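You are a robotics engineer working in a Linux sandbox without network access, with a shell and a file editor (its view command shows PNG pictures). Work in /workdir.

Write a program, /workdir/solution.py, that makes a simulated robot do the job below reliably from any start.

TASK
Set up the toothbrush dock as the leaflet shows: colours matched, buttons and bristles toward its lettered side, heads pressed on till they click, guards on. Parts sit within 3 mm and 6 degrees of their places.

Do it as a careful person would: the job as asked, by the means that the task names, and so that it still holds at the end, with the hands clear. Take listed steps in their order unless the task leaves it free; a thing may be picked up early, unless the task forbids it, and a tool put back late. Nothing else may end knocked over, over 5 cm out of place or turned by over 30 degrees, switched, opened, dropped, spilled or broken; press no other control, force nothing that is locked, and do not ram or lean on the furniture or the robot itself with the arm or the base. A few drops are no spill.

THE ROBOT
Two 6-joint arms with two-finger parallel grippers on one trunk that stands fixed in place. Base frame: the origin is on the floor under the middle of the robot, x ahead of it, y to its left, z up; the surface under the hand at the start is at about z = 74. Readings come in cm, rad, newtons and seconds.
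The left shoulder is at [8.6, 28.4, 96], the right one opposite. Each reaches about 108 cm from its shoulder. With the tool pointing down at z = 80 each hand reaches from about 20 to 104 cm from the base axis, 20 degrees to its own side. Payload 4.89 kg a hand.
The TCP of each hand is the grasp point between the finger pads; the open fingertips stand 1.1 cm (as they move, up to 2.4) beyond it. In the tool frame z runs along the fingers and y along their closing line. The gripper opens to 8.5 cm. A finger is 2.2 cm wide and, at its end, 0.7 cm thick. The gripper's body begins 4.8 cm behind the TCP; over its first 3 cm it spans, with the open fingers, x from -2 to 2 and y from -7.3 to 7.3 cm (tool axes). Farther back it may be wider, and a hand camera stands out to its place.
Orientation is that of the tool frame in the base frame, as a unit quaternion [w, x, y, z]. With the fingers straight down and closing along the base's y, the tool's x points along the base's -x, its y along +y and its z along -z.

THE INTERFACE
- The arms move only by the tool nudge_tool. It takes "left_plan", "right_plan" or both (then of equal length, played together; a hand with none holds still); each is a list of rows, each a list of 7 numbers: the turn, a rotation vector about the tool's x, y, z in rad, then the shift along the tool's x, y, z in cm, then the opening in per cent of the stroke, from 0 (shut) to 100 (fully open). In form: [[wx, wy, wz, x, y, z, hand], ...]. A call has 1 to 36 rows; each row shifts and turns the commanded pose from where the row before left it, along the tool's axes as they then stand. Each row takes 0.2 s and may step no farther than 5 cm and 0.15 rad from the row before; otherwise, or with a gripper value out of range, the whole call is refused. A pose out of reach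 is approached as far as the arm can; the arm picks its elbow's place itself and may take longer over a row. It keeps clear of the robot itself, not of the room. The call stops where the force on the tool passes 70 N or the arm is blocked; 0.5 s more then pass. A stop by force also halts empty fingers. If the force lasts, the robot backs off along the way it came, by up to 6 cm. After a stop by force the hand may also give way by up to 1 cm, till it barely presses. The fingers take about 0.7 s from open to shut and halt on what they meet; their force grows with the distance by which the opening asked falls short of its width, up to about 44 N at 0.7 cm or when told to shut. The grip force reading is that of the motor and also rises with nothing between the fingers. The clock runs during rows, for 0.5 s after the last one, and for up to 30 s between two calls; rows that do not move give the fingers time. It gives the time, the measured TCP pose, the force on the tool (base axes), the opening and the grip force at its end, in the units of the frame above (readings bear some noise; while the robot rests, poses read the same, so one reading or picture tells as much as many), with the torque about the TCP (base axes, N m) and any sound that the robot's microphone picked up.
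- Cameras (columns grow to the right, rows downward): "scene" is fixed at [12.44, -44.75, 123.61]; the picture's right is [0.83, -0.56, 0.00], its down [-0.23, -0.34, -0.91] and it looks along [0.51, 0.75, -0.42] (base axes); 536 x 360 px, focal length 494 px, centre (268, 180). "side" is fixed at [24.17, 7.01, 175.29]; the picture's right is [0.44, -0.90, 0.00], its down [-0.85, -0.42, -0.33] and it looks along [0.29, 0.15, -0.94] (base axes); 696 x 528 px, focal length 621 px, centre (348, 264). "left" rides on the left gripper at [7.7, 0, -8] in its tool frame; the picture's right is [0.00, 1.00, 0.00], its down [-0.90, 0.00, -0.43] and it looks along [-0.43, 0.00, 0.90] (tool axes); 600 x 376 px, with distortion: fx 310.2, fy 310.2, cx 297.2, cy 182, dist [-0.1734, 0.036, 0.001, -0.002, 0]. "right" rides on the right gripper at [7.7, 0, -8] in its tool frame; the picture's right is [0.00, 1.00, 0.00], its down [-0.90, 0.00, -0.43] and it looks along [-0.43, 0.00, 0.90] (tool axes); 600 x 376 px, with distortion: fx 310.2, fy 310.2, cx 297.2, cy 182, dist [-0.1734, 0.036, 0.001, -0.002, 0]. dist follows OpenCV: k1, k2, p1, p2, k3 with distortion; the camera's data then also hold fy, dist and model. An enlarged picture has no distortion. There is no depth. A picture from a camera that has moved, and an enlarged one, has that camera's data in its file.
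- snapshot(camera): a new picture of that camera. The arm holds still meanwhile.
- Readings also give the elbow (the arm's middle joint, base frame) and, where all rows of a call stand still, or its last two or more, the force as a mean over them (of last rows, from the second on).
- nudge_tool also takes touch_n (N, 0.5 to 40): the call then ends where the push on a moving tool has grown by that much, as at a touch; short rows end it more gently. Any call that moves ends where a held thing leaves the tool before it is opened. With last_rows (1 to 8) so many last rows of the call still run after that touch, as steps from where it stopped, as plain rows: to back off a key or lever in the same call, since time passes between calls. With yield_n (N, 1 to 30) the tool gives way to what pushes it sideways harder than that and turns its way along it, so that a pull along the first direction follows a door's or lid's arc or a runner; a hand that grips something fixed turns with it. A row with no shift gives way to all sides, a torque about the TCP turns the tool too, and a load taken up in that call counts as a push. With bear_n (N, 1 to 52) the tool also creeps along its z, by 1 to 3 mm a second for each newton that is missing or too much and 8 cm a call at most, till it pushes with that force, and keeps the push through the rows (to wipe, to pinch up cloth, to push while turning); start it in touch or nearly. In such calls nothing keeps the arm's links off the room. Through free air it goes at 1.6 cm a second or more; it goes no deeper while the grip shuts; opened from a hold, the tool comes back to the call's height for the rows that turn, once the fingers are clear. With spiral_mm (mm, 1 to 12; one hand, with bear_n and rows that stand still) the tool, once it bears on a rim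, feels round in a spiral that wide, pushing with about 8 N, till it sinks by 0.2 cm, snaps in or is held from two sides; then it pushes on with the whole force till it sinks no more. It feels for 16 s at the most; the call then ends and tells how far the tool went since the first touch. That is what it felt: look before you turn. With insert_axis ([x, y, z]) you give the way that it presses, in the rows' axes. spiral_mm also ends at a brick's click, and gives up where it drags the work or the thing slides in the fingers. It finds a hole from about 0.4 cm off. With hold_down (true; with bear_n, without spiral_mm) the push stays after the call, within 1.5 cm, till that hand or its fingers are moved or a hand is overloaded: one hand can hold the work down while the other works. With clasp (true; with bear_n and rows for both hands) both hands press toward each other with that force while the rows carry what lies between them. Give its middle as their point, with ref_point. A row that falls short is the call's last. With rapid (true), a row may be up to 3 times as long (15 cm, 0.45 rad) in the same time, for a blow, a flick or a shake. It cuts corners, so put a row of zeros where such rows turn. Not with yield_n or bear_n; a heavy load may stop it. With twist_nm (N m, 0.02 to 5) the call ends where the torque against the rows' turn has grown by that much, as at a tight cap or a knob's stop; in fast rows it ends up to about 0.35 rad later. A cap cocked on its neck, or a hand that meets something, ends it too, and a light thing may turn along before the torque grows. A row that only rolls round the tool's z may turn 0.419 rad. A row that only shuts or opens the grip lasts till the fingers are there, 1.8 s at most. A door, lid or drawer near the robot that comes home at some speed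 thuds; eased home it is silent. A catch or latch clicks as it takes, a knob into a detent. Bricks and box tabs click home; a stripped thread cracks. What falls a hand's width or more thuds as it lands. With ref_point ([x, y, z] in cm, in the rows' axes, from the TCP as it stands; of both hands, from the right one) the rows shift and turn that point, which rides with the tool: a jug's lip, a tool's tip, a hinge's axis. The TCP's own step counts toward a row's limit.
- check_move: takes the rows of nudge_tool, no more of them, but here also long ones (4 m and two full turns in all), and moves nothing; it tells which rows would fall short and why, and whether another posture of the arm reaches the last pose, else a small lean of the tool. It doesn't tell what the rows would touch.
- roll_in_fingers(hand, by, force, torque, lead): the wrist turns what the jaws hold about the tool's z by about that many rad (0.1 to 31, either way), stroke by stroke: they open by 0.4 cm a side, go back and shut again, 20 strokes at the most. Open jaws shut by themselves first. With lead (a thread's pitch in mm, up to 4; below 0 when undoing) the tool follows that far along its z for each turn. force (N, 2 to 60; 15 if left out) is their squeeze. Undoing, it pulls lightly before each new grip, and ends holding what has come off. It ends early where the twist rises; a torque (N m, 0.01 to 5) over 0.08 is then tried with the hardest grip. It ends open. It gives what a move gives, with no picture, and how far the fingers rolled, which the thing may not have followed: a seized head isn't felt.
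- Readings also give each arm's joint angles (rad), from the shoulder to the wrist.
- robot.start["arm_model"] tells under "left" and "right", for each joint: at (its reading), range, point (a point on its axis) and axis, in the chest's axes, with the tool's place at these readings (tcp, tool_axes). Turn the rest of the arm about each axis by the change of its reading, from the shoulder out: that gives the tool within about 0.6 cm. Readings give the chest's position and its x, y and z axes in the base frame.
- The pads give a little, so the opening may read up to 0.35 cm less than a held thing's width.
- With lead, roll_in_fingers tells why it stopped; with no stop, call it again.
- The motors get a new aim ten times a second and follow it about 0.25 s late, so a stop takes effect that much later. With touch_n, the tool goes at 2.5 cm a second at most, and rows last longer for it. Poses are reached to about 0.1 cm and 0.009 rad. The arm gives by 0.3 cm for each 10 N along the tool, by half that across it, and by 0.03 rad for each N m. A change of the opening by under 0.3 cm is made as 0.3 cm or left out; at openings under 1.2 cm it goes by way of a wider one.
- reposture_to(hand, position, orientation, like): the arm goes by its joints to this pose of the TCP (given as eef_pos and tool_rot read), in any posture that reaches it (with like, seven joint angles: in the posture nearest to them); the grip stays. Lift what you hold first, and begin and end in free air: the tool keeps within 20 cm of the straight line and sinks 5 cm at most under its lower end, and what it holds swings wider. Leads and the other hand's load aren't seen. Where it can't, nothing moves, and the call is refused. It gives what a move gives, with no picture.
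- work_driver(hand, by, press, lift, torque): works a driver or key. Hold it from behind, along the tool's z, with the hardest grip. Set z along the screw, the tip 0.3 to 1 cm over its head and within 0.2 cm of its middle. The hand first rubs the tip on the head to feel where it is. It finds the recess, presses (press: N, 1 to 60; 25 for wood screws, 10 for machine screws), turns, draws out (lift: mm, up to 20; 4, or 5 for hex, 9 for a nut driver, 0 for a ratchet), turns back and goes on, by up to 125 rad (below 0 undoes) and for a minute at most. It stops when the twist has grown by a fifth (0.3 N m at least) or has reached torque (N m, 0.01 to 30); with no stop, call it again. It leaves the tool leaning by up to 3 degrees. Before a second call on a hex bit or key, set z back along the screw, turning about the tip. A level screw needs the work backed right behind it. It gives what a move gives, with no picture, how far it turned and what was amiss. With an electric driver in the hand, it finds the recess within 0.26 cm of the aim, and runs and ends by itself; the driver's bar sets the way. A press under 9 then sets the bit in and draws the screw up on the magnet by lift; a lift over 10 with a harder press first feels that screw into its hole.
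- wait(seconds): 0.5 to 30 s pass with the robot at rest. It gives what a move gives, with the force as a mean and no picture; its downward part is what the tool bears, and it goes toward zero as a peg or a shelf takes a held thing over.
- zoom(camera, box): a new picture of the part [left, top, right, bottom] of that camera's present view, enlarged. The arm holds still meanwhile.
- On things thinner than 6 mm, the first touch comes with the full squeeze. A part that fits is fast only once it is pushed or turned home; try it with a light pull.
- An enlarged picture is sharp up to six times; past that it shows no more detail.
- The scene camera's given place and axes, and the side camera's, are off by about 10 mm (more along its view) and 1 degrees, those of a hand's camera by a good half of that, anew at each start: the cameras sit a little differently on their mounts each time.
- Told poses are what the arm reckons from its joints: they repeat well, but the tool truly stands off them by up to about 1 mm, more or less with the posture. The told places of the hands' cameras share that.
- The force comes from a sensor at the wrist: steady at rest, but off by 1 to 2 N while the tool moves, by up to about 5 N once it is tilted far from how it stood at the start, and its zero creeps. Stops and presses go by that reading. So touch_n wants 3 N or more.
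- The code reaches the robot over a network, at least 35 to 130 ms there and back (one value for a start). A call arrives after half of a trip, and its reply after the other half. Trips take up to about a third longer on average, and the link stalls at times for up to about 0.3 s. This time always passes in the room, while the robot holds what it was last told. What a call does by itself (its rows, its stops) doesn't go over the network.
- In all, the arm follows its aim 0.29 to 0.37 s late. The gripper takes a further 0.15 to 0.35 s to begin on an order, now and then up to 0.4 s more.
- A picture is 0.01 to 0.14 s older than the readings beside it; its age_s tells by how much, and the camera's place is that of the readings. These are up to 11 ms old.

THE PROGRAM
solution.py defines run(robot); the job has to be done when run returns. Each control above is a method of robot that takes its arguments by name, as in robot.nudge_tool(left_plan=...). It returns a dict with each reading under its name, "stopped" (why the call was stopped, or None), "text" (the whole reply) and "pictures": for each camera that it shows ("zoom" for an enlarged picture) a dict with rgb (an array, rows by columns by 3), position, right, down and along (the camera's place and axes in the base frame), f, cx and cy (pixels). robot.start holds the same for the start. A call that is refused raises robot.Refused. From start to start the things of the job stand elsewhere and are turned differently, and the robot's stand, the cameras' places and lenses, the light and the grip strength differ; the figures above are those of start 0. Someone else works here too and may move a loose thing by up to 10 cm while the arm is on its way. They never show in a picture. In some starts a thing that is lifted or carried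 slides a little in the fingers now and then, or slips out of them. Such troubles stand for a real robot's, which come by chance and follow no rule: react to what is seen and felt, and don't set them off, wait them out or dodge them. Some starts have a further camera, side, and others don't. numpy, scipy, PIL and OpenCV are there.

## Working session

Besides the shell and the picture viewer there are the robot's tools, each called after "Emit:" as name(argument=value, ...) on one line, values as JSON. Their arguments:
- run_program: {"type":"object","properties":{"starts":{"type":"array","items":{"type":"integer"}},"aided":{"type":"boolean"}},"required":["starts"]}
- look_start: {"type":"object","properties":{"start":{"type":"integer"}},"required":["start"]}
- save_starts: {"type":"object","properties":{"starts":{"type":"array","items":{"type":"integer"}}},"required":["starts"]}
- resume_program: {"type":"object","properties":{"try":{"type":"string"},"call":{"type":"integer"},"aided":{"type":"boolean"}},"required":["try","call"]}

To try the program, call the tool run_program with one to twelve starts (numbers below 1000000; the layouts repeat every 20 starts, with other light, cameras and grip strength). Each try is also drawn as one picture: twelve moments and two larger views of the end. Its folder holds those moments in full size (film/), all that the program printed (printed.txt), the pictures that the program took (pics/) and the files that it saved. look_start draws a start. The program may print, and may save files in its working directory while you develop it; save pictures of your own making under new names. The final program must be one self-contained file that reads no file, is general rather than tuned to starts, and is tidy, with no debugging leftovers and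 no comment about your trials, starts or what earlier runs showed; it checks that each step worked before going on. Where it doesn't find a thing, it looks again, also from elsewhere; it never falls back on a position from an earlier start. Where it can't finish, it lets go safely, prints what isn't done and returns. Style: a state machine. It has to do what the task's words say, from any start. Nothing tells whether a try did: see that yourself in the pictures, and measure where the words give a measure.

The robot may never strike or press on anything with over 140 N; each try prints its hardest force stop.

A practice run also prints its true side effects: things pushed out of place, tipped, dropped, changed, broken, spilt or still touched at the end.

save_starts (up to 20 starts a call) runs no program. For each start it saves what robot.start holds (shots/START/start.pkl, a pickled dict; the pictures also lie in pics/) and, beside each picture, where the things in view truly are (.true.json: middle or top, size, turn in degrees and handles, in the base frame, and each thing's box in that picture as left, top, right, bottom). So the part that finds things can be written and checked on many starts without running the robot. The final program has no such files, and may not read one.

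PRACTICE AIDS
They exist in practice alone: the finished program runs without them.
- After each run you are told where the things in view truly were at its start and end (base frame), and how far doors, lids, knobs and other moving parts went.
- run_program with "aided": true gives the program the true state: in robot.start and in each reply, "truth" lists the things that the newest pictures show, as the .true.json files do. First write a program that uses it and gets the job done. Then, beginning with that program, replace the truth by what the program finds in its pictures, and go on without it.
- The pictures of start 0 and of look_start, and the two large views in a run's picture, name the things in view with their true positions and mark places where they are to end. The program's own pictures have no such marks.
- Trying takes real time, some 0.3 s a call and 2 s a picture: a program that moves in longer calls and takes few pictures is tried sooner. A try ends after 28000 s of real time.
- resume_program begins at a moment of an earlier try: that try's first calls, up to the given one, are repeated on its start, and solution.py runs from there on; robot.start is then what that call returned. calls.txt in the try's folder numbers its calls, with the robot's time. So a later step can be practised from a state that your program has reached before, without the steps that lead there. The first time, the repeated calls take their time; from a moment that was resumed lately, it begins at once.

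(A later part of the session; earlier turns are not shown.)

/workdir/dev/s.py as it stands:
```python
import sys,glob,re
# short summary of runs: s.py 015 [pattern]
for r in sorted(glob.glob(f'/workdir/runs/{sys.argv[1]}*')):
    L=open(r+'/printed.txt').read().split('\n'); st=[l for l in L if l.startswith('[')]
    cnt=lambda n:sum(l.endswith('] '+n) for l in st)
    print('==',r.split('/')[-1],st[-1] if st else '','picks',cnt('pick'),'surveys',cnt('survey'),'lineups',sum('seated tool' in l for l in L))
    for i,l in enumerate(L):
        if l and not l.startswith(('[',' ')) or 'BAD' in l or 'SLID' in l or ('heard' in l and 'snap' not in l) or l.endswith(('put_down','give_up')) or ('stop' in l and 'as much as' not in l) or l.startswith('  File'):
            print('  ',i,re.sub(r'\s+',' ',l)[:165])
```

Emit:
run_program(starts=[7,8,9,10,11,12], aided=true)

```text
start 7: the program ran to its end; ended at 1148 s after 540 calls; force stops 0; side effects: none; picture: runs/020_start7/film.png
truly, at the start (base frame, cm): toothbrush dock middle [71.3, 14.8, 75.8], turned 174.0 degrees; blue toothbrush handle middle [77.8, 44.7, 82.7], turned -90.0 degrees; blue marker ring middle [69.4, 43.9, 75.0], turned -23.0 degrees; bristle guard middle [75.7, 1.2, 75.7], turned -64.0 degrees; green toothbrush handle middle [77.8, 55.9, 82.7], turned -90.0 degrees; green marker ring middle [59.2, 38.2, 74.4], turned 83.0 degrees; bristle guard middle [72.5, -14.9, 75.7], turned 149.0 degrees; orange toothbrush handle middle [77.8, 39.1, 82.7], turned -90.0 degrees; orange marker ring middle [65.9, 62.5, 74.4], turned -164.0 degrees; bristle guard middle [66.7, -14.3, 75.7], turned 1.0 degrees; purple toothbrush handle middle [77.8, 50.3, 82.7], turned -90.0 degrees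; purple marker ring middle [64.4, 47.3, 75.0], turned -75.0 degrees; bristle guard middle [61.3, -23.7, 75.1], turned 176.0 degrees; brush head middle [79.3, -1.6, 78.4], turned -96.0 degrees; brush head middle [78.8, -6.9, 78.4], turned -96.0 degrees; brush head middle [78.3, -12.3, 78.4], turned -96.0 degrees
truly, at the end (base frame, cm): toothbrush dock middle [71.3, 14.8, 75.8], turned 174.0 degrees; blue toothbrush handle middle [80.3, 13.9, 83.3], turned 174.0 degrees; blue marker ring middle [80.4, 14.0, 89.1], turned -45.0 degrees; bristle guard middle [68.4, 15.4, 96.2], turned -5.0 degrees; green toothbrush handle middle [74.4, 14.5, 83.3], turned 174.0 degrees; green marker ring middle [74.4, 14.5, 89.1], turned 63.0 degrees; bristle guard middle [74.3, 14.9, 96.1], turned 174.0 degrees; orange toothbrush handle middle [68.4, 15.0, 83.3], turned 174.0 degrees; orange marker ring middle [68.4, 15.0, 89.1], turned 115.0 degrees; bristle guard middle [80.4, 14.3, 96.2], turned -6.0 degrees; purple toothbrush handle middle [62.3, 15.6, 83.3], turned 174.0 degrees; purple marker ring middle [62.3, 15.6, 89.1], turned -81.0 degrees; bristle guard middle [62.3, 16.0, 96.2], turned 174.0 degrees; brush head middle [62.3, 15.8, 93.3], turned 174.0 degrees; brush head middle [68.4, 15.2, 93.3], turned 174.0 degrees; brush head middle [74.4, 14.7, 93.3], turned 174.0 degrees
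5.34 99.25] y84.4 t0.3 d[ 0.02 -0.03 -0.03] e0.78 ev43 | T[-0.02  0.06  0.08] y-96 t0
       in tool [ 0.7   0.03 -4.36] y-90.0 t0.8
   #103 measure_seat head [68.44 14.98 89.43] y84.4 t0.0 d[ 0.07 -0.01 -0.  ] e0.68 ev66 | T[-0.04  0.    0.08] y84 t0
   seated tool 99.30160897680928
   stop stopped in row 26 (left hand): the force on the tool changed by as much as  [69.15, 15.29, 99.24] [0.4, 0.1, 1.3]
[516 t1082 cpu82] release
   #104 recognise guard [68.49 15.32 94.93] y84.6 t0.0 d[ 0.07 -0.04 -0.  ] e0.83 ev134 | T[-0.09  0.08  0.1 ] y-95 t0
[523 t1091 cpu84] take_stock
[523 t1091 cpu84] review
   #105 review blue handle [80.37 13.89 75.17] y84.0 t0.0 d[0.05 0.07 0.04] e0.90 ev89 | T[-0.07 -0.06 -0.  ] y84 t0
   #106 review blue ring [80.41 13.92 88.58] y84.5 t0.0 d[ 0.09  0.1  -0.06] e0.76 ev21 | T[-0.01  0.08  0.13] y-135 t0
   #107 review head [80.37 13.93 89.46] y84.5 t0.0 d[0.05 0.11 0.03] e0.72 ev111 | T[-5.97  0.55  0.06] y84 t1
   #108 review guard [80.46 14.25 94.93] y81.4 t0.0 d[0.1  0.05 0.  ] e0.72 ev126 | T[-0.06  0.05  0.09] y-96 t0
   #109 review green handle [74.38 14.41 75.18] y84.1 t0.0 d[0.04 0.01 0.05] e0.86 ev103 | T[ 0.02  0.03 -0.01] y84 t0
   #110 review green ring [74.41 14.39 88.65] y84.5 t0.0 d[ 0.07 -0.01  0.02] e0.55 ev36 | T[-0.01  0.11  0.06] y-27 t0
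   #111 review head [74.38 14.42 89.41] y84.5 t0.0 d[ 0.03  0.02 -0.02] e0.67 ev97 | T[0.02 0.06 0.1 ] y84 t1
   #112 review guard [74.32 14.87 94.92] y81.0 t0.0 d[-0.07  0.09 -0.01] e0.74 ev124 | T[-0.02  0.03  0.  ] y84 t1
   #113 review orange handle [68.39 14.96 75.16] y83.3 t0.0 d[ 0.01 -0.02  0.03] e0.82 ev102 | T[ 0.01 -0.03  0.01] y84 t0
   #114 review orange ring [68.41 14.95 88.65] y84.5 t0.0 d[ 0.03 -0.04  0.01] e0.57 ev31 | T[-0.01  0.05  0.06] y25 t0
   #115 review head [68.4  14.98 89.43] y84.5 t0.0 d[ 0.02 -0.01 -0.  ] e0.72 ev112 | T[0.   0.   0.09] y84 t0
   #116 review guard [68.47 15.31 94.9 ] y86.3 t0.0 d[ 0.06 -0.06 -0.03] e0.76 ev136 | T[-0.07  0.09  0.12] y-95 t0
   #117 review purple handle [62.32 15.61 75.21] y84.3 t0.0 d[-0.08  0.05  0.08] e0.82 ev105 | T[-0.02 -0.07 -0.04] y84 t0
   #118 review purple ring [62.33 15.61 88.65] y84.5 t0.0 d[-0.07  0.05  0.02] e0.45 ev31 | T[-0.03 -0.01  0.05] y-171 t0
   #119 review head [62.34 15.6  89.45] y84.5 t0.0 d[-0.06  0.04  0.01] e0.89 ev133 | T[-0.04 -0.02  0.07] y84 t0
   #120 review guard [62.36 16.01 94.93] y85.9 t0.0 d[-0.08  0.07 -0.01] e0.72 ev126 | T[-0.06 -0.01  0.1 ] y84 t0
[539 t1145 cpu87] finish

start 8: the program ran to its end; ended at 1297 s after 618 calls; force stops 0; side effects: none; picture: runs/020_start8/film.png
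truly, at the start (base frame, cm): toothbrush dock middle [57.3, 14.3, 75.8], turned -114.0 degrees; blue toothbrush handle middle [67.8, 39.7, 82.7], turned -90.0 degrees; blue marker ring middle [54.6, 36.2, 75.0], turned 115.0 degrees; bristle guard middle [53.4, -13.7, 75.7], turned -3.0 degrees; green toothbrush handle middle [67.8, 50.9, 82.7], turned -90.0 degrees; green marker ring middle [61.7, 34.2, 75.0], turned 51.0 degrees; bristle guard middle [55.2, -24.8, 75.7], turned 135.0 degrees; orange toothbrush handle middle [67.8, 34.1, 82.7], turned -90.0 degrees; orange marker ring middle [47.2, 47.4, 74.4], turned 0.0 degrees; bristle guard middle [59.5, -8.3, 75.7], turned 92.0 degrees; purple toothbrush handle middle [67.8, 45.3, 82.7], turned -90.0 degrees; purple marker ring middle [60.1, 39.1, 75.0], turned 59.0 degrees; bristle guard middle [52.0, -19.3, 75.7], turned -57.0 degrees; brush head middle [65.2, -8.4, 78.4], turned -101.0 degrees; brush head middle [64.2, -13.7, 78.4], turned -101.0 degrees; brush head middle [63.2, -19.0, 78.4], turned -101.0 degrees
truly, at the end (base frame, cm): toothbrush dock middle [57.3, 14.3, 75.8], turned -114.0 degrees; blue toothbrush handle middle [61.0, 22.6, 83.3], turned -115.0 degrees; blue marker ring middle [61.0, 22.6, 89.1], turned 105.0 degrees; bristle guard middle [58.3, 17.2, 96.2], turned 66.0 degrees; green toothbrush handle middle [58.6, 17.1, 83.3], turned -114.0 degrees; green marker ring middle [58.6, 17.1, 89.1], turned 71.0 degrees; bristle guard middle [55.7, 11.8, 96.2], turned 66.0 degrees; orange toothbrush handle middle [56.1, 11.6, 83.3], turned -116.0 degrees; orange marker ring middle [56.1, 11.6, 89.1], turned -55.0 degrees; bristle guard middle [53.4, 6.3, 96.2], turned 66.0 degrees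; purple toothbrush handle middle [53.6, 6.1, 83.3], turned -114.0 degrees; purple marker ring middle [53.6, 6.0, 89.1], turned 43.0 degrees; bristle guard middle [60.7, 22.7, 96.2], turned 66.0 degrees; brush head middle [55.9, 11.7, 93.3], turned -114.0 degrees; brush head middle [53.4, 6.2, 93.3], turned -114.0 degrees; brush head middle [60.8, 22.7, 93.3], turned -114.0 degrees
2 ev18 | T[0.07 0.03 0.06] y-24 t1
       in tool [-0.21 -0.1  -3.33] y-90.0 t5.2
   #123 measure_seat head [58.58 17.06 89.46] y155.7 t0.0 d[-0.11 -0.04  0.  ] e0.64 ev59 | T[-2.43 -5.45  0.06] y-204 t0
   seated tool 98.29762637414326
   stop stopped in row 24 (left hand): the force on the tool changed by as much as  [58.32, 17.34, 98.26] [-0.6, -0.9, 1.3]
[594 t1244 cpu96] release
   #124 recognise guard [58.42 17.32 94.88] y155.7 t0.0 d[ 0.07  0.06 -0.07] e0.73 ev107 | T[-0.12 -0.12  0.14] y-24 t0
[601 t1255 cpu98] take_stock
[601 t1255 cpu98] review
   #125 review blue handle [61.09 22.62 75.18] y154.8 t0.0 d[-0.07  0.05  0.02] e0.87 ev102 | T[-0.01 -0.02 -0.01] y-205 t0
   #126 review blue ring [61.04 22.72 88.65] y155.7 t0.0 d[-0.12  0.15 -0.01] e0.71 ev34 | T[-0.04 -0.12  0.06] y15 t0
   #127 review head [61.12 22.64 89.42] y155.7 t0.0 d[-0.04  0.06 -0.04] e0.65 ev101 | T[-0.07 -0.03  0.09] y-204 t0
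   #128 review guard [60.77 22.71 94.97] y156.0 t0.0 d[-0.04 -0.02  0.02] e0.80 ev117 | T[-0.07 -0.01  0.05] y-24 t0
   #129 review green handle [58.68 17.13 75.19] y156.0 t0.0 d[-0.01  0.02  0.04] e0.86 ev111 | T[-0.   -0.03 -0.02] y-204 t0
   #130 review green ring [58.68 17.14 88.63] y155.7 t0.0 d[-0.02  0.03 -0.02] e0.79 ev26 | T[-0.08 -0.04  0.07] y-19 t0
   #131 review head [58.69 17.16 89.51] y155.7 t0.0 d[-0.    0.05  0.05] e0.62 ev92 | T[2.36 5.45 0.01] y-204 t0
   #132 review guard [58.4  17.28 94.97] y156.3 t0.0 d[0.05 0.02 0.01] e0.79 ev124 | T[-0.1  -0.08  0.06] y-24 t0
   #133 review orange handle [56.15 11.62 75.2 ] y154.0 t0.0 d[-0.08 -0.01  0.04] e0.85 ev102 | T[ 0.03 -0.02 -0.03] y-206 t0
   #134 review orange ring [56.21 11.64 88.69] y155.7 t0.0 d[-0.02  0.    0.03] e0.55 ev30 | T[-0.11 -0.04  0.02] y-145 t0
   #135 review head [56.21 11.65 89.42] y155.7 t0.0 d[-0.02  0.01 -0.04] e0.66 ev97 | T[-0.06 -0.04  0.1 ] y-204 t0
   #136 review guard [55.77 11.84 94.97] y155.2 t0.0 d[-0.11  0.05  0.01] e0.79 ev105 | T[-0.07 -0.04  0.05] y-24 t0
   #137 review purple handle [53.72  6.13 75.17] y156.0 t0.0 d[-0.04 -0.04  0.01] e0.87 ev117 | T[-0.04 -0.03 -0.  ] y-204 t0
   #138 review purple ring [53.74  6.09 88.67] y155.7 t0.0 d[-0.03 -0.07  0.01] e0.55 ev30 | T[-0.14 -0.09  0.04] y-47 t0
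   #139 review head [53.78  6.15 89.41] y155.7 t0.0 d[ 0.02 -0.02 -0.05] e0.57 ev84 | T[-0.13 -0.04  0.11] y-204 t0
   #140 review guard [53.46  6.32 94.99] y155.9 t0.0 d[ 0.05 -0.01  0.03] e0.77 ev105 | T[-0.06 -0.02  0.03] y-24 t0
[617 t1294 cpu101] finish

start 9: the program ran to its end; ended at 1480 s after 685 calls; force stops 0; side effects: none; picture: runs/020_start9/film.png
truly, at the start (base frame, cm): toothbrush dock middle [67.3, 19.0, 75.8], turned 151.0 degrees; blue toothbrush handle middle [72.8, 44.7, 82.7], turned -90.0 degrees; blue marker ring middle [76.3, 51.2, 75.0], turned 2.0 degrees; bristle guard middle [67.8, -3.7, 75.7], turned -167.0 degrees; green toothbrush handle middle [72.8, 55.9, 82.7], turned -90.0 degrees; green marker ring middle [64.8, 43.1, 75.0], turned -28.0 degrees; bristle guard middle [60.3, -2.5, 75.7], turned 12.0 degrees; orange toothbrush handle middle [72.8, 39.1, 82.7], turned -90.0 degrees; orange marker ring middle [59.5, 55.8, 75.0], turned 28.0 degrees; bristle guard middle [67.0, -11.3, 75.7], turned -153.0 degrees; purple toothbrush handle middle [72.8, 50.3, 82.7], turned -90.0 degrees; purple marker ring middle [68.4, 38.3, 75.0], turned 18.0 degrees; bristle guard middle [60.7, -19.5, 75.7], turned -161.0 degrees; brush head middle [72.1, -1.4, 78.4], turned -90.0 degrees; brush head middle [72.1, -6.8, 78.4], turned -90.0 degrees; brush head middle [72.1, -12.2, 78.4], turned -90.0 degrees
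truly, at the end (base frame, cm): toothbrush dock middle [67.3, 19.0, 75.8], turned 151.0 degrees; blue toothbrush handle middle [75.2, 14.6, 83.3], turned 150.0 degrees; blue marker ring middle [75.2, 14.6, 89.1], turned -28.0 degrees; bristle guard middle [75.4, 15.0, 96.2], turned 151.0 degrees; green toothbrush handle middle [69.9, 17.6, 83.3], turned 150.0 degrees; green marker ring middle [69.9, 17.6, 89.1], turned -58.0 degrees; bristle guard middle [64.9, 20.8, 96.2], turned -29.0 degrees; orange toothbrush handle middle [64.7, 20.5, 83.3], turned 150.0 degrees; orange marker ring middle [64.7, 20.5, 89.1], turned 13.0 degrees; bristle guard middle [70.0, 17.9, 96.2], turned 151.0 degrees; purple toothbrush handle middle [59.5, 23.4, 83.3], turned 149.0 degrees; purple marker ring middle [59.5, 23.4, 89.1], turned 16.0 degrees; bristle guard middle [59.7, 23.8, 96.2], turned 151.0 degrees; brush head middle [75.3, 14.8, 93.3], turned 151.0 degrees; brush head middle [70.0, 17.8, 93.3], turned 151.0 degrees; brush head middle [64.8, 20.7, 93.3], turned 151.0 degrees
3 d[ 0.05  0.11 -0.06] e0.64 ev22 | T[-0.15 -0.11  0.05] y61 t0
       in tool [ 0.02 -0.12 -3.41] y-90.0 t0.3
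   #145 measure_seat head [59.52 23.58 89.5 ] y60.7 t0.0 d[-0.01  0.04 -0.  ] e0.74 ev74 | T[ 5.15 -3.13  0.02] y61 t0
   seated tool 98.40436139361387
   stop stopped in row 24 (left hand): the force on the tool changed by as much as  [59.75, 23.77, 98.39] [-0.5, 0.0, 0.5]
[661 t1417 cpu114] release
   #146 recognise guard [59.82 23.93 94.97] y60.2 t0.0 d[ 0.1   0.06 -0.03] e0.84 ev103 | T[-0.12 -0.13  0.06] y61 t0
[668 t1426 cpu116] take_stock
[668 t1426 cpu116] review
   #147 review blue handle [75.27 14.79 75.15] y60.5 t0.0 d[ 0.04  0.05 -0.05] e0.86 ev93 | T[-0.07 -0.27  0.02] y60 t0
   #148 review blue ring [75.29 14.79 88.66] y60.7 t0.0 d[ 0.05  0.05 -0.04] e0.73 ev24 | T[-0.09 -0.19  0.05] y-118 t0
   #149 review head [75.28 14.82 89.48] y60.7 t0.0 d[ 0.05  0.08 -0.02] e0.74 ev120 | T[-0.1  -0.26  0.04] y61 t0
   #150 review guard [75.5  15.09 94.95] y64.6 t0.0 d[ 0.08  0.01 -0.05] e0.80 ev133 | T[-0.1  -0.09  0.08] y61 t0
   #151 review green handle [69.99 17.73 75.11] y59.0 t0.0 d[-0.    0.05 -0.09] e0.84 ev97 | T[-0.09 -0.2   0.06] y60 t0
   #152 review green ring [70.01 17.73 88.61] y60.7 t0.0 d[ 0.01  0.05 -0.09] e0.62 ev21 | T[-0.11 -0.13  0.09] y-148 t0
   #153 review head [70.01 17.73 89.45] y60.7 t0.0 d[ 0.01  0.06 -0.04] e0.66 ev110 | T[-0.13 -0.18  0.06] y61 t0
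   #154 review guard [70.12 18.02 94.96] y63.3 t0.0 d[-0.06  0.02 -0.03] e0.76 ev124 | T[-0.12 -0.12  0.06] y61 t0
   #155 review orange handle [64.76 20.69 75.12] y56.8 t0.0 d[-0.01  0.07 -0.07] e0.84 ev99 | T[-0.06 -0.26  0.05] y60 t0
   #156 review orange ring [64.72 20.69 88.66] y60.7 t0.0 d[-0.05  0.08 -0.04] e0.72 ev21 | T[-0.02 -0.19  0.05] y-77 t0
   #157 review head [64.77 20.66 89.46] y60.7 t0.0 d[ 0.    0.05 -0.04] e0.60 ev105 | T[-0.09 -0.21  0.05] y61 t0
   #158 review guard [64.96 20.97 94.99] y63.4 t0.0 d[ 0.01  0.03 -0.01] e0.78 ev133 | T[-0.06 -0.17  0.04] y-119 t0
   #159 review purple handle [59.49 23.62 75.18] y59.2 t0.0 d[-0.04  0.07 -0.02] e0.86 ev101 | T[ 0.01 -0.29 -0.01] y59 t0
   #160 review purple ring [59.54 23.62 88.67] y60.7 t0.0 d[ 0.01  0.07 -0.03] e0.69 ev23 | T[-0.04 -0.22  0.04] y-74 t0
   #161 review head [59.51 23.6  89.48] y60.7 t0.0 d[-0.02  0.06 -0.02] e0.69 ev115 | T[ 5.17 -3.15  0.04] y61 t0
   #162 review guard [59.77 23.95 94.97] y65.3 t0.0 d[ 0.06  0.08 -0.03] e0.80 ev130 | T[-0.07 -0.15  0.06] y61 t0
[684 t1477 cpu119] finish

start 10: the program ran to its end; ended at 1270 s after 599 calls; force stops 0; side effects: none; picture: runs/020_start10/film.png
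truly, at the start (base frame, cm): toothbrush dock middle [63.1, 14.8, 75.8], turned 169.0 degrees; blue toothbrush handle middle [66.1, 44.7, 82.7], turned -90.0 degrees; blue marker ring middle [53.2, 40.5, 75.0], turned -7.0 degrees; bristle guard middle [52.4, -14.8, 75.7], turned -94.0 degrees; green toothbrush handle middle [66.1, 55.9, 82.7], turned -90.0 degrees; green marker ring middle [52.7, 49.0, 75.0], turned -153.0 degrees; bristle guard middle [60.7, -12.1, 75.7], turned 26.0 degrees; orange toothbrush handle middle [66.1, 39.1, 82.7], turned -90.0 degrees; orange marker ring middle [60.4, 61.0, 74.4], turned -73.0 degrees; bristle guard middle [56.6, -14.3, 75.7], turned -3.0 degrees; purple toothbrush handle middle [66.1, 50.3, 82.7], turned -90.0 degrees; purple marker ring middle [58.9, 48.6, 75.0], turned -19.0 degrees; bristle guard middle [56.6, -0.8, 75.7], turned -17.0 degrees; brush head middle [67.6, -2.5, 78.4], turned -101.0 degrees; brush head middle [66.5, -7.8, 78.4], turned -101.0 degrees; brush head middle [65.5, -13.1, 78.4], turned -101.0 degrees
truly, at the end (base frame, cm): toothbrush dock middle [63.1, 14.8, 75.8], turned 169.0 degrees; blue toothbrush handle middle [71.9, 13.1, 83.3], turned 170.0 degrees; blue marker ring middle [71.9, 13.0, 89.1], turned -18.0 degrees; bristle guard middle [54.2, 16.9, 96.2], turned 169.0 degrees; green toothbrush handle middle [66.1, 14.3, 83.3], turned 169.0 degrees; green marker ring middle [66.1, 14.3, 89.1], turned -164.0 degrees; bristle guard middle [66.1, 14.6, 96.2], turned -11.0 degrees; orange toothbrush handle middle [60.1, 15.3, 83.3], turned 168.0 degrees; orange marker ring middle [60.1, 15.3, 89.1], turned -174.0 degrees; bristle guard middle [71.9, 13.4, 96.2], turned -11.0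 degrees; purple toothbrush handle middle [54.2, 16.5, 83.3], turned 170.0 degrees; purple marker ring middle [54.2, 16.6, 89.1], turned -58.0 degrees; bristle guard middle [60.1, 15.8, 96.2], turned -11.0 degrees; brush head middle [54.2, 16.7, 93.3], turned 169.0 degrees; brush head middle [66.1, 14.5, 93.3], turned 169.0 degrees; brush head middle [60.1, 15.5, 93.3], turned 169.0 degrees
.3 d[ 0.   -0.01 -0.04] e0.71 ev20 | T[-0.01  0.03  0.11] y-101 t0
       in tool [-0.31  0.01 -3.28] y-90.0 t10.0
   #125 measure_seat head [60.05 15.34 89.39] y79.5 t0.0 d[-0.07 -0.03 -0.  ] e0.64 ev48 | T[ 0.05 -0.07  0.12] y79 t0
   seated tool 98.17575581398164
   stop stopped in row 25 (left hand): the force on the tool changed by as much as  [60.36, 15.73, 98.12] [0.6, 0.8, 1.8]
[575 t1201 cpu96] release
   #126 recognise guard [60.15 15.82 94.89] y79.5 t0.0 d[-0.04  0.08 -0.01] e0.79 ev113 | T[-0.05 -0.02  0.14] y-101 t0
[582 t1211 cpu98] take_stock
[582 t1211 cpu98] review
   #127 review blue handle [71.84 13.1  75.08] y79.7 t0.0 d[-0.07 -0.06 -0.01] e0.90 ev89 | T[ 0.06 -0.07  0.09] y80 t0
   #128 review blue ring [71.91 13.07 88.55] y79.4 t0.0 d[-0.   -0.09 -0.04] e0.77 ev23 | T[-0.01 -0.07  0.16] y-108 t0
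   #129 review head [71.88 13.1  89.24] y79.4 t0.0 d[-0.04 -0.07 -0.15] e0.47 ev78 | T[-5.78  1.17  0.27] y79 t0
   #130 review guard [71.94 13.39 94.83] y81.8 t0.0 d[-0.04 -0.14 -0.06] e0.71 ev119 | T[-0.04  0.01  0.19] y-101 t0
   #131 review green handle [66.05 14.29 75.1 ] y79.6 t0.0 d[0.04 0.03 0.01] e0.88 ev99 | T[ 0.05 -0.07  0.07] y79 t0
   #132 review green ring [66.12 14.3  88.54] y79.4 t0.0 d[ 0.11  0.03 -0.05] e0.73 ev24 | T[-0.02  0.    0.17] y-254 t0
   #133 review head [66.09 14.26 89.33] y79.4 t0.0 d[ 0.08 -0.   -0.06] e0.64 ev99 | T[0.01 0.01 0.19] y79 t0
   #134 review guard [66.16 14.66 94.83] y75.5 t0.0 d[ 0.08  0.02 -0.06] e0.77 ev122 | T[-0.06 -0.06  0.2 ] y-101 t0
   #135 review orange handle [60.08 15.39 75.11] y78.4 t0.0 d[-0.04  0.02  0.02] e0.85 ev98 | T[ 0.02 -0.16  0.06] y78 t0
   #136 review orange ring [60.11 15.35 88.56] y79.4 t0.0 d[-0.01 -0.02 -0.03] e0.80 ev18 | T[-0.01 -0.05  0.14] y-264 t0
   #137 review head [60.12 15.35 89.35] y79.4 t0.0 d[ 0.   -0.01 -0.04] e0.63 ev106 | T[-0.02 -0.09  0.17] y79 t0
   #138 review guard [60.16 15.83 94.84] y82.4 t0.0 d[-0.03  0.09 -0.05] e0.75 ev116 | T[-0.06 -0.03  0.18] y-101 t0
   #139 review purple handle [54.16 16.59 75.11] y79.8 t0.0 d[-0.06  0.12  0.02] e0.86 ev107 | T[ 0.04 -0.16  0.06] y80 t0
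   #140 review purple ring [54.19 16.63 88.51] y79.4 t0.0 d[-0.03  0.16 -0.08] e0.71 ev36 | T[ 0.01 -0.03  0.2 ] y-148 t0
   #141 review head [54.2  16.56 89.35] y79.4 t0.0 d[-0.02  0.09 -0.05] e0.78 ev124 | T[ 0.   -0.09  0.17] y79 t0
   #142 review guard [54.26 16.91 94.82] y80.6 t0.0 d[-0.03  0.06 -0.07] e0.78 ev124 | T[-0.06 -0.01  0.2 ] y79 t0
[598 t1267 cpu101] finish

start 11: the program ran to its end; ended at 1771 s after 784 calls; force stops 0; side effects: none; picture: runs/020_start11/film.png
truly, at the start (base frame, cm): toothbrush dock middle [62.8, 15.3, 75.8], turned 140.0 degrees; blue toothbrush handle middle [72.8, 39.7, 82.7], turned -90.0 degrees; blue marker ring middle [61.4, 32.9, 75.0], turned 169.0 degrees; bristle guard middle [65.6, -23.8, 75.7], turned -27.0 degrees; green toothbrush handle middle [72.8, 50.9, 82.7], turned -90.0 degrees; green marker ring middle [67.2, 42.9, 75.0], turned 25.0 degrees; bristle guard middle [75.5, -15.4, 75.7], turned -118.0 degrees; orange toothbrush handle middle [72.8, 34.1, 82.7], turned -90.0 degrees; orange marker ring middle [54.0, 54.0, 74.4], turned 49.0 degrees; bristle guard middle [65.4, -16.1, 75.7], turned -76.0 degrees; purple toothbrush handle middle [72.8, 45.3, 82.7], turned -90.0 degrees; purple marker ring middle [67.9, 31.6, 75.0], turned -9.0 degrees; bristle guard middle [59.8, -19.5, 75.7], turned 25.0 degrees; brush head middle [72.8, -7.9, 78.4], turned -96.0 degrees; brush head middle [72.2, -13.3, 78.4], turned -96.0 degrees; brush head middle [71.6, -18.6, 78.4], turned -96.0 degrees
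truly, at the end (base frame, cm): toothbrush dock middle [62.8, 15.3, 75.8], turned 140.0 degrees; blue toothbrush handle middle [69.8, 9.5, 83.3], turned 139.0 degrees; blue marker ring middle [69.8, 9.5, 89.1], turned 68.0 degrees; bristle guard middle [70.1, 9.9, 96.2], turned -40.0 degrees; green toothbrush handle middle [65.2, 13.3, 83.3], turned 140.0 degrees; green marker ring middle [65.2, 13.4, 89.1], turned 3.0 degrees; bristle guard middle [56.2, 21.3, 96.2], turned -40.0 degrees; orange toothbrush handle middle [60.5, 17.2, 83.3], turned 139.0 degrees; orange marker ring middle [60.5, 17.2, 89.1], turned 42.0 degrees; bristle guard middle [60.7, 17.4, 96.2], turned -40.0 degrees; purple toothbrush handle middle [56.0, 21.0, 83.3], turned 140.0 degrees; purple marker ring middle [56.0, 21.0, 89.1], turned 50.0 degrees; bristle guard middle [65.4, 13.6, 96.2], turned -40.0 degrees; brush head middle [69.9, 9.7, 93.3], turned 140.0 degrees; brush head middle [65.3, 13.5, 93.3], turned 140.0 degrees; brush head middle [60.6, 17.3, 93.3], turned 140.0 degrees
] y50.0 t0.2 d[ 0.   -0.02 -0.04] e0.64 ev19 | T[-0.04  0.11  0.02] y-130 t1
       in tool [ 0.41  0.02 -3.38] y-90.0 t0.1
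   #155 measure_seat head [65.22 13.24 89.52] y50.0 t0.0 d[ 0.1   0.03 -0.  ] e0.75 ev75 | T[-0.11  0.04 -0.  ] y50 t0
   seated tool 98.39252303871096
   stop stopped in row 24 (left hand): the force on the tool changed by as much as  [65.79, 13.34, 98.37] [-0.6, -0.3, 0.9]
[760 t1705 cpu137] release
   #156 recognise guard [65.41 13.55 95.07] y50.0 t0.0 d[0.04 0.05 0.05] e0.79 ev112 | T[-0.01  0.05 -0.05] y-130 t0
[767 t1715 cpu139] take_stock
[767 t1715 cpu139] review
   #157 review blue handle [69.81  9.42 75.24] y50.1 t0.0 d[0.09 0.06 0.02] e0.88 ev97 | T[-0.01  0.04 -0.07] y49 t0
   #158 review blue ring [69.83  9.41 88.66] y50.0 t0.0 d[ 0.11  0.05 -0.06] e0.61 ev20 | T[-0.03  0.09  0.04] y-22 t0
   #159 review head [69.81  9.43 89.54] y50.0 t0.0 d[0.09 0.07 0.02] e0.60 ev108 | T[-0.1   0.05 -0.02] y50 t0
   #160 review guard [70.13  9.79 95.03] y46.4 t0.0 d[0.17 0.14 0.01] e0.80 ev139 | T[-0.03  0.11 -0.  ] y-130 t0
   #161 review green handle [65.19 13.26 75.22] y50.1 t0.0 d[0.07 0.05 0.  ] e0.88 ev106 | T[ 0.01 -0.   -0.05] y50 t0
   #162 review green ring [65.25 13.29 88.64] y50.0 t0.0 d[ 0.13  0.08 -0.08] e0.64 ev26 | T[-0.05  0.11  0.07] y-87 t0
   #163 review head [65.2  13.27 89.53] y50.0 t0.0 d[0.08 0.06 0.01] e0.57 ev102 | T[-0.08  0.01 -0.01] y50 t0
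   #164 review guard [65.43 13.54 94.99] y49.5 t0.0 d[ 0.06  0.03 -0.03] e0.79 ev140 | T[-0.03  0.06  0.03] y-130 t0
   #165 review orange handle [60.51 17.09 75.19] y49.5 t0.0 d[-0.02  0.01 -0.03] e0.86 ev107 | T[-0.01  0.08 -0.02] y49 t0
   #166 review orange ring [60.56 17.11 88.65] y50.0 t0.0 d[ 0.04  0.05 -0.07] e0.65 ev21 | T[-0.06  0.09  0.06] y-48 t0
   #167 review head [60.52 17.09 89.52] y50.0 t0.0 d[-0.01  0.03  0.  ] e0.69 ev107 | T[-0.1  -0.02 -0.  ] y50 t0
   #168 review guard [60.74 17.29 94.97] y49.3 t0.0 d[-0.03 -0.07 -0.05] e0.77 ev127 | T[-0.04  0.11  0.05] y-130 t0
   #169 review purple handle [55.99 20.93 75.18] y50.4 t0.0 d[ 0.07  0.   -0.03] e0.85 ev97 | T[ 0.01  0.03 -0.01] y50 t0
   #170 review purple ring [55.99 20.9  88.65] y50.0 t0.0 d[ 0.06 -0.02 -0.07] e0.74 ev21 | T[0.01 0.1  0.05] y-40 t0
   #171 review head [56.01 20.91 89.49] y50.0 t0.0 d[ 0.08 -0.01 -0.03] e0.74 ev103 | T[ 4.41 -3.84  0.03] y50 t0
   #172 review guard [56.22 21.22 94.98] y53.3 t0.0 d[ 0.04  0.   -0.04] e0.77 ev122 | T[-0.02  0.08  0.05] y-130 t0
[783 t1768 cpu142] finish

start 12: the program ran to its end; ended at 1768 s after 835 calls; force stops 0; side effects: none; picture: runs/020_start12/film.png
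truly, at the start (base frame, cm): toothbrush dock middle [60.7, 13.8, 75.8], turned -4.0 degrees; blue toothbrush handle middle [67.8, 44.7, 82.7], turned -90.0 degrees; blue marker ring middle [62.2, 40.3, 75.0], turned -18.0 degrees; bristle guard middle [56.3, -6.3, 75.7], turned 180.0 degrees; green toothbrush handle middle [67.8, 55.9, 82.7], turned -90.0 degrees; green marker ring middle [66.3, 33.6, 74.4], turned -84.0 degrees; bristle guard middle [63.6, -19.6, 75.7], turned 166.0 degrees; orange toothbrush handle middle [67.8, 39.1, 82.7], turned -90.0 degrees; orange marker ring middle [49.4, 60.7, 74.4], turned 130.0 degrees; bristle guard middle [70.5, -13.4, 75.7], turned 11.0 degrees; purple toothbrush handle middle [67.8, 50.3, 82.7], turned -90.0 degrees; purple marker ring middle [59.1, 46.1, 75.0], turned 73.0 degrees; bristle guard middle [60.4, -8.4, 75.7], turned -165.0 degrees; brush head middle [64.4, -1.6, 78.4], turned -81.0 degrees; brush head middle [65.2, -6.9, 78.4], turned -81.0 degrees; brush head middle [66.0, -12.3, 78.4], turned -81.0 degrees
truly, at the end (base frame, cm): toothbrush dock middle [60.7, 13.8, 75.8], turned -4.0 degrees; blue toothbrush handle middle [51.8, 14.5, 83.3], turned -4.0 degrees; blue marker ring middle [51.8, 14.4, 89.1], turned -37.0 degrees; bristle guard middle [55.9, -5.8, 75.7], turned 178.0 degrees; green toothbrush handle middle [57.7, 14.1, 83.3], turned -5.0 degrees; green marker ring middle [57.7, 14.0, 89.1], turned 168.0 degrees; bristle guard middle [62.6, -19.4, 75.7], turned 164.0 degrees; orange toothbrush handle middle [63.7, 13.6, 83.3], turned -5.0 degrees; orange marker ring middle [63.8, 13.6, 89.1], turned 109.0 degrees; bristle guard middle [69.9, -13.4, 75.7], turned 8.0 degrees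; purple toothbrush handle middle [69.7, 13.3, 83.3], turned -4.0 degrees; purple marker ring middle [69.7, 13.3, 89.1], turned 69.0 degrees; bristle guard middle [59.9, -8.0, 75.7], turned -167.0 degrees; brush head middle [69.7, 13.1, 93.3], turned -4.0 degrees; brush head middle [57.7, 13.9, 93.3], turned -4.0 degrees; brush head middle [61.6, 4.3, 74.7], turned -170.0 degrees
rvey
[755 t1519 cpu176] find_dock
   #111 dock_at dock [60.7  13.92 77.52] y-93.9 t0.0 d[-0.03 -0.01 -0.  ] e0.94 ev522 | T[-0.   -0.12  0.08] y-94 t0
[759 t1527 cpu179] check
[759 t1527 cpu179] take_stock
   #112 recognise head [ 71.13 -19.75  75.26] y3.2 t89.8 d[-0.07 -0.2  -0.62] e0.39 ev57 BAD | T[-9.35 20.28 -0.83] y-260 t92
   #113 recognise head [57.87  3.87 74.85] y-79.6 t91.6 d[ 0.76 -0.03 -0.02] e0.73 ev324 | T[ 0.02 -0.06 -0.11] y-260 t92
   #114 recognise head [57.85  3.87 74.84] y-79.6 t91.2 d[ 0.74 -0.03 -0.01] e0.76 ev483 | T[ 0.04 -0.05 -0.11] y-260 t92
[771 t1582 cpu210] choose
   head cost 64.5 gap 3.1 tool [59.02  4.09 76.71] y-169.6 t5.0 rel [1.34 0.   1.76]
[771 t1582 cpu210] approach
approach: there is no clear way
[773 t1597 cpu211] recover
[773 t1597 cpu211] survey
[791 t1626 cpu211] find_dock
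   #115 dock_at dock [60.73 13.92 77.52] y-93.7 t0.0 d[0.02 0.01 0.  ] e0.93 ev535 | T[-0.03 -0.12  0.08] y-94 t0
[795 t1634 cpu214] check
[795 t1634 cpu214] take_stock
   #116 recognise head [57.89  3.87 74.85] y-79.2 t92.2 d[ 0.03  0.02 -0.04] e0.74 ev324 | T[ 0.01 -0.08 -0.07] y-260 t92
   #117 recognise head [57.85  3.87 74.84] y-79.6 t91.6 d[-0.01  0.   -0.01] e0.61 ev385 | T[ 0.05 -0.06 -0.1 ] y-260 t92
[802 t1671 cpu236] choose
   head cost 64.2 gap 3.1 tool [59.01  4.09 76.67] y-169.6 t5.0 rel [ 1.34 -0.    1.73]
[802 t1671 cpu237] approach
approach: there is no clear way
[804 t1684 cpu237] recover
[804 t1684 cpu237] survey
[821 t1710 cpu237] find_dock
   #118 dock_at dock [60.72 13.93 77.52] y-93.8 t0.0 d[-0.    0.01  0.  ] e0.93 ev543 | T[-0.02 -0.13  0.08] y-94 t0
[825 t1720 cpu241] check
[825 t1720 cpu241] take_stock
   #119 recognise head [57.88  3.88 74.82] y-79.6 t91.7 d[ 0.04  0.01 -0.03] e0.75 ev312 | T[ 0.01 -0.07 -0.07] y-260 t92
   #120 recognise head [57.86  3.88 74.84] y-79.6 t91.7 d[ 0.02 -0.   -0.  ] e0.64 ev380 | T[ 0.03 -0.06 -0.09] y-260 t92
[832 t1752 cpu262] choose
   head cost 65.1 gap 3.1 tool [59.03  4.09 76.66] y-169.7 t5.0 rel [ 1.34 -0.    1.71]
[832 t1752 cpu263] approach
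approach: there is no clear way
[834 t1765 cpu263] recover
[834 t1765 cpu263] give_up
[834 t1765 cpu263] let_down
[834 t1765 cpu263] finish
Not done: the guard at the blue socket is not in its place.
Not done: the guard at the green socket is not in its place.
Not done: the guard at the orange socket is not in its place.
Not done: the guard at the purple socket is not in its place.
Not done: the head at the blue socket is not in its place.
```

```bash
cd /workdir && python3 dev/s.py 020 | cut -c1-170 | head -90
```

```text
== 020_start10 [598 t1267 cpu101] finish picks 17 surveys 2 lineups 16
   314  #105 SLID guard [66.12 14.66 99.11] y79.7 t2.9 d[ 0.02 -0.01 -0.08] e0.80 ev27 | T[-0.07 0.03 0.22] y-100 t0
   330  #111 approach guard [ 52.59 -14.54 74.5 ] y-3.9 t0.0 d[ 0.16 0.17 -0. ] e0.10 ev-38 BAD | T[3.51 4.64 0.03] y-191 t0
   331 approach: the guard is not where it was
== 020_start11 [783 t1768 cpu142] finish picks 22 surveys 3 lineups 20
   127  #42 SLID blue handle [69.76 9.39 77.57] y49.8 t0.7 d[ 0.06 0.08 -1.79] e0.34 ev-6 BAD | T[-0.08 0.07 -1.29] y39 t0
   129  #43 SLID blue handle [69.45 9.33 77.6 ] y49.9 t1.9 d[-0.1 0.06 -1.77] e0.33 ev-12 BAD | T[0.07 0.09 3.69] y39 t0
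   134 [214 t550 cpu46] put_down
   138 [217 t558 cpu46] put_down
   142 [222 t584 cpu46] put_down
   204 pick: the fingers did not close on the green ring
   212  #70 recognise green ring [68.45 41.53 75.03] y-0.0 t0.0 d[ 1.17 -1.3 0.47] e0.01 ev-82 BAD | T[-7.45 2.77 -0.43] y-63 t0
   281 pick: the fingers did not close on the purple ring
   342  #111 SLID head [65.1 13.19 93.66] y50.3 t0.8 d[-0.02 0.03 -0.27] e0.60 ev95 | T[-0.08 0.03 -0.04] y50 t1
   344  #112 SLID head [65.1 13.19 93.66] y50.3 t0.7 d[-0.02 0.02 -0.27] e0.60 ev191 | T[-0.08 0.03 4.96] y50 t1
   364  #117 SLID head [60.56 17.04 93.4 ] y50.0 t0.4 d[-0. 0.03 -0.3 ] e0.59 ev90 | T[-0.12 0.05 0.02] y50 t0
   366  #118 SLID head [60.56 17.05 93.39] y50.0 t0.5 d[-0. 0.02 -0.3 ] e0.60 ev184 | T[-0.12 0.06 4.92] y50 t0
== 020_start12 [834 t1765 cpu263] finish picks 16 surveys 14 lineups 11
   101  stop stopped in row 3 (left hand): the held thing left the tool; the commanded p [62.19, 40.34, 82.22] [-0.4, 0.3, -0.9]
   102 pick: stopped in row 3 (left hand): the held thing left the tool; the commanded pose is now the measured one
   138 pick: the fingers did not close on the orange ring
   147  #51 recognise orange ring [50.77 62.33 74.31] y-0.0 t0.0 d[1.32 1.48 0.39] e0.02 ev-65 BAD | T[-0.37 -9.63 -0.3 ] y37 t0
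   260  heard thud [66.29, -12.11, 107.85] [-0.4, -0.4, -1.0]
   261  stop stopped in row 8 (left hand): the held thing left the tool; the commanded p [66.29, -12.11, 107.85] [-0.4, -0.4, -1.0]
   262 carry: stopped in row 8 (left hand): the held thing left the tool; the commanded pose is now the measured one
   268  #87 recognise head [58.05 14.77 91.65] y18.5 t0.0 d[0.57 0.88 2.23] e0.11 ev-33 BAD | T[11.4 -1.71 -2.14] y-94 t0
   300 carry: there is no place for the head
   306 carry: there is no place for the head
   312 carry: there is no place for the head
   318 carry: there is no place for the head
   324 carry: there is no place for the head
   330 carry: there is no place for the head
   333  heard thud [62.85, -5.07, 108.0] [-0.6, 0.0, 0.0]
   334  stop stopped in row 8 (left hand): the held thing left the tool; the commanded p [62.85, -5.07, 108.0] [-0.6, 0.0, 0.0]
   335 survey: stopped in row 8 (left hand): the held thing left the tool; the commanded pose is now the measured one
   342  #103 recognise head [31.63 67.39 74.89] y-89.2 t0.0 d[-1.81 -1.56 0.67] e-0.03 ev-80 BAD | T[ 26.07 -53.29 14.62] y-94 t0
   343  #104 recognise head [61.09 4.37 73.92] y-164.5 t0.0 d[-1.85 -0.9 -0.3 ] e0.01 ev-108 BAD | T[ 0.75 -0.05 -3.01] y-260 t92
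   344  #105 recognise head [58.63 4.26 73.86] y-174.7 t0.0 d[-1.79 -0.74 -0.36] e0.08 ev-63 BAD | T[ 3.19 0.04 -2.94] y-260 t92
   345  #106 recognise head [61.56 -3.64 73.55] y-133.6 t6.8 d[-1.85 -1.7 -0.73] e0.09 ev6 BAD | T[ 0.5 8.5 -2.58] y-260 t92
   346  #107 recognise head [61.74 -1.62 74.39] y-58.7 t0.0 d[-0.57 -1.86 0.17] e0.03 ev-44 BAD | T[-0.28 6.16 -3.47] y-260 t92
   347  #108 recognise head [ 70.18 -18.33 76.85] y1.5 t100.3 d[-0.64 -2. 1.14] e0.25 ev19 BAD | T[-5.63 24.7 -1.27] y-260 t92
   354 pick: the fingers did not close on the head
   361  #112 recognise head [ 71.13 -19.75 75.26] y3.2 t89.8 d[-0.07 -0.2 -0.62] e0.39 ev57 BAD | T[-9.35 20.28 -0.83] y-260 t92
   367 approach: there is no clear way
   379 approach: there is no clear way
   391 approach: there is no clear way
   393 [834 t1765 cpu263] give_up
   396 Not done: the guard at the blue socket is not in its place.
   397 Not done: the guard at the green socket is not in its place.
   398 Not done: the guard at the orange socket is not in its place.
   399 Not done: the guard at the purple socket is not in its place.
   400 Not done: the head at the blue socket is not in its place.
== 020_start7 [539 t1145 cpu87] finish picks 16 surveys 1 lineups 16
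== 020_start8 [617 t1294 cpu101] finish picks 17 surveys 2 lineups 16
   65  #22 SLID purple handle [53.88 6.2 79.32] y155.6 t1.2 d[ 0.06 0.02 -0.03] e0.69 ev64 | T[-0.01 0.02 0.07] y-204 t1
   67  #23 SLID purple handle [53.88 6.2 79.32] y155.6 t1.2 d[ 0.06 0.01 -0.03] e0.70 ev139 | T[-0.02 0.02 5.07] y-204 t1
   100  #36 recognise orange ring [ 47.6 -44.87 73.84] y0.0 t0.0 d[-0.65 -0.62 -0.42] e0.05 ev-40 BAD | T[14.1 79.07 0.77] y-39 t0
   128 pick: the fingers did not close on the purple ring
   137  #49 recognise purple ring [59.58 40.32 75.87] y-19.4 t91.8 d[-0.96 1.23 0.94] e0.01 ev-76 BAD | T[ 4.99 2.96 -0.86] y-23 t0
== 020_start9 [684 t1477 cpu119] finish picks 19 surveys 2 lineups 19
   125 measure_dock: the dock is not where it was
```

```bash
cd /workdir && sed -n '248,366p' runs/020_start12/printed.txt | grep -v -E 'dock_at|\] (check|recover|find_dock|survey)$' | sed 's/  */ /g' | cut -c1-175
```

```text
 #84 measure_seat orange ringed handle [63.79 13.69 75.12] y-93.8 t0.0 d[ 0.07 -0.03 0. ] e0.68 ev40
 seated tool 97.27681514016282
 stop stopped in row 22 (left hand): the force on the tool changed by as much as [63.83, 13.7, 97.9] [-0.7, 0.0, -0.1]
[433 t922 cpu88] press
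 heard snap [63.84, 13.69, 97.23] [-1.6, 0.1, 18.0]
[445 t936 cpu88] take_stock
[445 t936 cpu88] choose
 head cost 0.8 gap 2.8 tool [ 66.26 -12.13 82.34] y-171.1 t0.0 rel [-0. 0. 7.8]
[445 t936 cpu88] approach
 #85 approach head [ 66.28 -12.14 74.54] y-171.5 t0.0 d[ 0.02 -0.01 -0. ] e0.80 ev121 | T[-0.05 -0.16 0.07] y-171 t0
[451 t950 cpu88] pick
 gap 1.2 held [ 0.04 -0. -7.82] y-0.0 t0.0
[457 t959 cpu88] carry
 heard thud [66.29, -12.11, 107.85] [-0.4, -0.4, -1.0]
 stop stopped in row 8 (left hand): the held thing left the tool; the commanded p [66.29, -12.11, 107.85] [-0.4, -0.4, -1.0]
carry: stopped in row 8 (left hand): the held thing left the tool; the commanded pose is now the measured one
 #87 recognise head [58.05 14.77 91.65] y18.5 t0.0 d[0.57 0.88 2.23] e0.11 ev-33 BAD | T[11.4 -1.71 -2.14] y-94 t0
[487 t1003 cpu95] take_stock
 #88 recognise head [65.41 -6.8 74.53] y-171.0 t0.0 d[-0.01 0.02 0.01] e0.74 ev307 | T[ 0.02 -0.1 0.08] y-171 t0
 #89 recognise head [ 65.52 -12.53 75.34] y153.4 t84.4 d[0.43 1.1 0.73] e0.78 ev306 | T[-0.04 -0.23 -0.16] y-135 t86
 #90 recognise head [ 65.51 -12.53 75.35] y149.1 t84.6 d[0.41 1.09 0.74] e0.76 ev449 | T[-0.02 -0.22 -0.16] y-135 t86
[498 t1048 cpu116] choose
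 head cost 0.6 gap 2.8 tool [65.41 -6.8 82.33] y-171.0 t0.0 rel [ 0. -0. 7.8]
[498 t1048 cpu116] approach
 #91 approach head [65.42 -6.78 74.53] y-171.4 t0.0 d[ 0.01 0.02 -0. ] e0.77 ev117 | T[ 0.01 -0.12 0.08] y-171 t0
[503 t1068 cpu117] pick
 gap 1.2 held [-0.01 0. -7.88] y-0.0 t0.2
[509 t1077 cpu117] carry
 to green [57.73 14.14 89.42] y-93.8 t0.0 cost 0.5
[511 t1086 cpu117] insert
 #92 held head [57.79 14.09 93.7 ] y-93.9 t0.1 d[-0.02 0. -0.03] e0.68 ev100 | T[ 0.01 -0.07 0.11] y-94 t0
 in tool [-0.02 -0.02 -7.91] y0.0 t0.1
 #93 measure_seat green ringed handle [57.73 14.13 75.12] y-93.8 t0.0 d[-0. -0.01 -0. ] e0.72 ev72
 #94 held head [57.7 14.16 93.6 ] y-93.8 t0.1 d[-0.02 0. -0.03] e0.66 ev93 | T[-0. -0.05 0.11] y-94 t0
 in tool [-0.02 -0.02 -7.91] y0.0 t0.2
 #95 measure_seat green ringed handle [57.72 14.14 75.12] y-93.8 t0.0 d[-0.01 -0.01 -0. ] e0.69 ev69
 seated tool 97.32987766966389
 stop stopped in row 21 (left hand): the force on the tool changed by as much as [57.71, 14.08, 97.94] [-0.1, 0.0, 0.1]
[515 t1092 cpu117] press
 heard snap [57.8, 14.06, 97.4] [-1.6, 0.2, 17.4]
[527 t1106 cpu117] take_stock
[527 t1106 cpu117] choose
 head cost 56.9 gap 3.1 tool [ 64.59 -13.44 77.19] y-135.6 t0.0 rel [-1.29 0. 1.84]
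[527 t1106 cpu121] approach
 #96 approach head [ 65.54 -12.49 75.35] y149.2 t84.6 d[ 0.03 0.03 -0. ] e0.79 ev148 | T[-0.05 -0.26 -0.16] y-135 t86
[533 t1125 cpu121] pick
 gap 1.48 held [-1.27 -0. -1.87] y-4.1 t84.6
[539 t1134 cpu121] carry
carry: there is no place for the head
[562 t1171 cpu124] carry
carry: there is no place for the head
[585 t1206 cpu128] carry
carry: there is no place for the head
[608 t1241 cpu132] carry
carry: there is no place for the head
[631 t1276 cpu136] carry
carry: there is no place for the head
[654 t1311 cpu139] carry
carry: there is no place for the head
 heard thud [62.85, -5.07, 108.0] [-0.6, 0.0, 0.0]
 stop stopped in row 8 (left hand): the held thing left the tool; the commanded p [62.85, -5.07, 108.0] [-0.6, 0.0, 0.0]
survey: stopped in row 8 (left hand): the held thing left the tool; the commanded pose is now the measured one
[697 t1370 cpu144] take_stock
 #103 recognise head [31.63 67.39 74.89] y-89.2 t0.0 d[-1.81 -1.56 0.67] e-0.03 ev-80 BAD | T[ 26.07 -53.29 14.62] y-94 t0
 #104 recognise head [61.09 4.37 73.92] y-164.5 t0.0 d[-1.85 -0.9 -0.3 ] e0.01 ev-108 BAD | T[ 0.75 -0.05 -3.01] y-260 t92
 #105 recognise head [58.63 4.26 73.86] y-174.7 t0.0 d[-1.79 -0.74 -0.36] e0.08 ev-63 BAD | T[ 3.19 0.04 -2.94] y-260 t92
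 #106 recognise head [61.56 -3.64 73.55] y-133.6 t6.8 d[-1.85 -1.7 -0.73] e0.09 ev6 BAD | T[ 0.5 8.5 -2.58] y-260 t92
 #107 recognise head [61.74 -1.62 74.39] y-58.7 t0.0 d[-0.57 -1.86 0.17] e0.03 ev-44 BAD | T[-0.28 6.16 -3.47] y-260 t92
 #108 recognise head [ 70.18 -18.33 76.85] y1.5 t100.3 d[-0.64 -2. 1.14] e0.25 ev19 BAD | T[-5.63 24.7 -1.27] y-260 t92
 #109 recognise head [ 71.59 -19.55 75.51] y-171.1 t79.7 d[2.45 0.06 1.32] e0.50 ev64 | T[-9.32 20.19 -1.45] y-260 t92
[727 t1468 cpu175] choose
 head cost 55.8 gap 3.1 tool [ 71.44 -18.28 77.35] y96.9 t0.0 rel [-1.28 0. 1.85]
[727 t1468 cpu176] approach
 #110 approach head [ 71.82 -19.41 75.51] y-169.1 t79.7 d[0.1 0.11 0. ] e0.52 ev33 | T[-9.42 20.08 -1.45] y-260 t92
[732 t1485 cpu176] pick
pick: the fingers did not close on the head
[759 t1527 cpu179] take_stock
 #112 recognise head [ 71.13 -19.75 75.26] y3.2 t89.8 d[-0.07 -0.2 -0.62] e0.39 ev57 BAD | T[-9.35 20.28 -0.83] y-260 t92
 #113 recognise head [57.87 3.87 74.85] y-79.6 t91.6 d[ 0.76 -0.03 -0.02] e0.73 ev324 | T[ 0.02 -0.06 -0.11] y-260 t92
 #114 recognise head [57.85 3.87 74.84] y-79.6 t91.2 d[ 0.74 -0.03 -0.01] e0.76 ev483 | T[ 0.04 -0.05 -0.11] y-260 t92
[771 t1582 cpu210] choose
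 head cost 64.5 gap 3.1 tool [59.02 4.09 76.71] y-169.6 t5.0 rel [1.34 0. 1.76]
```

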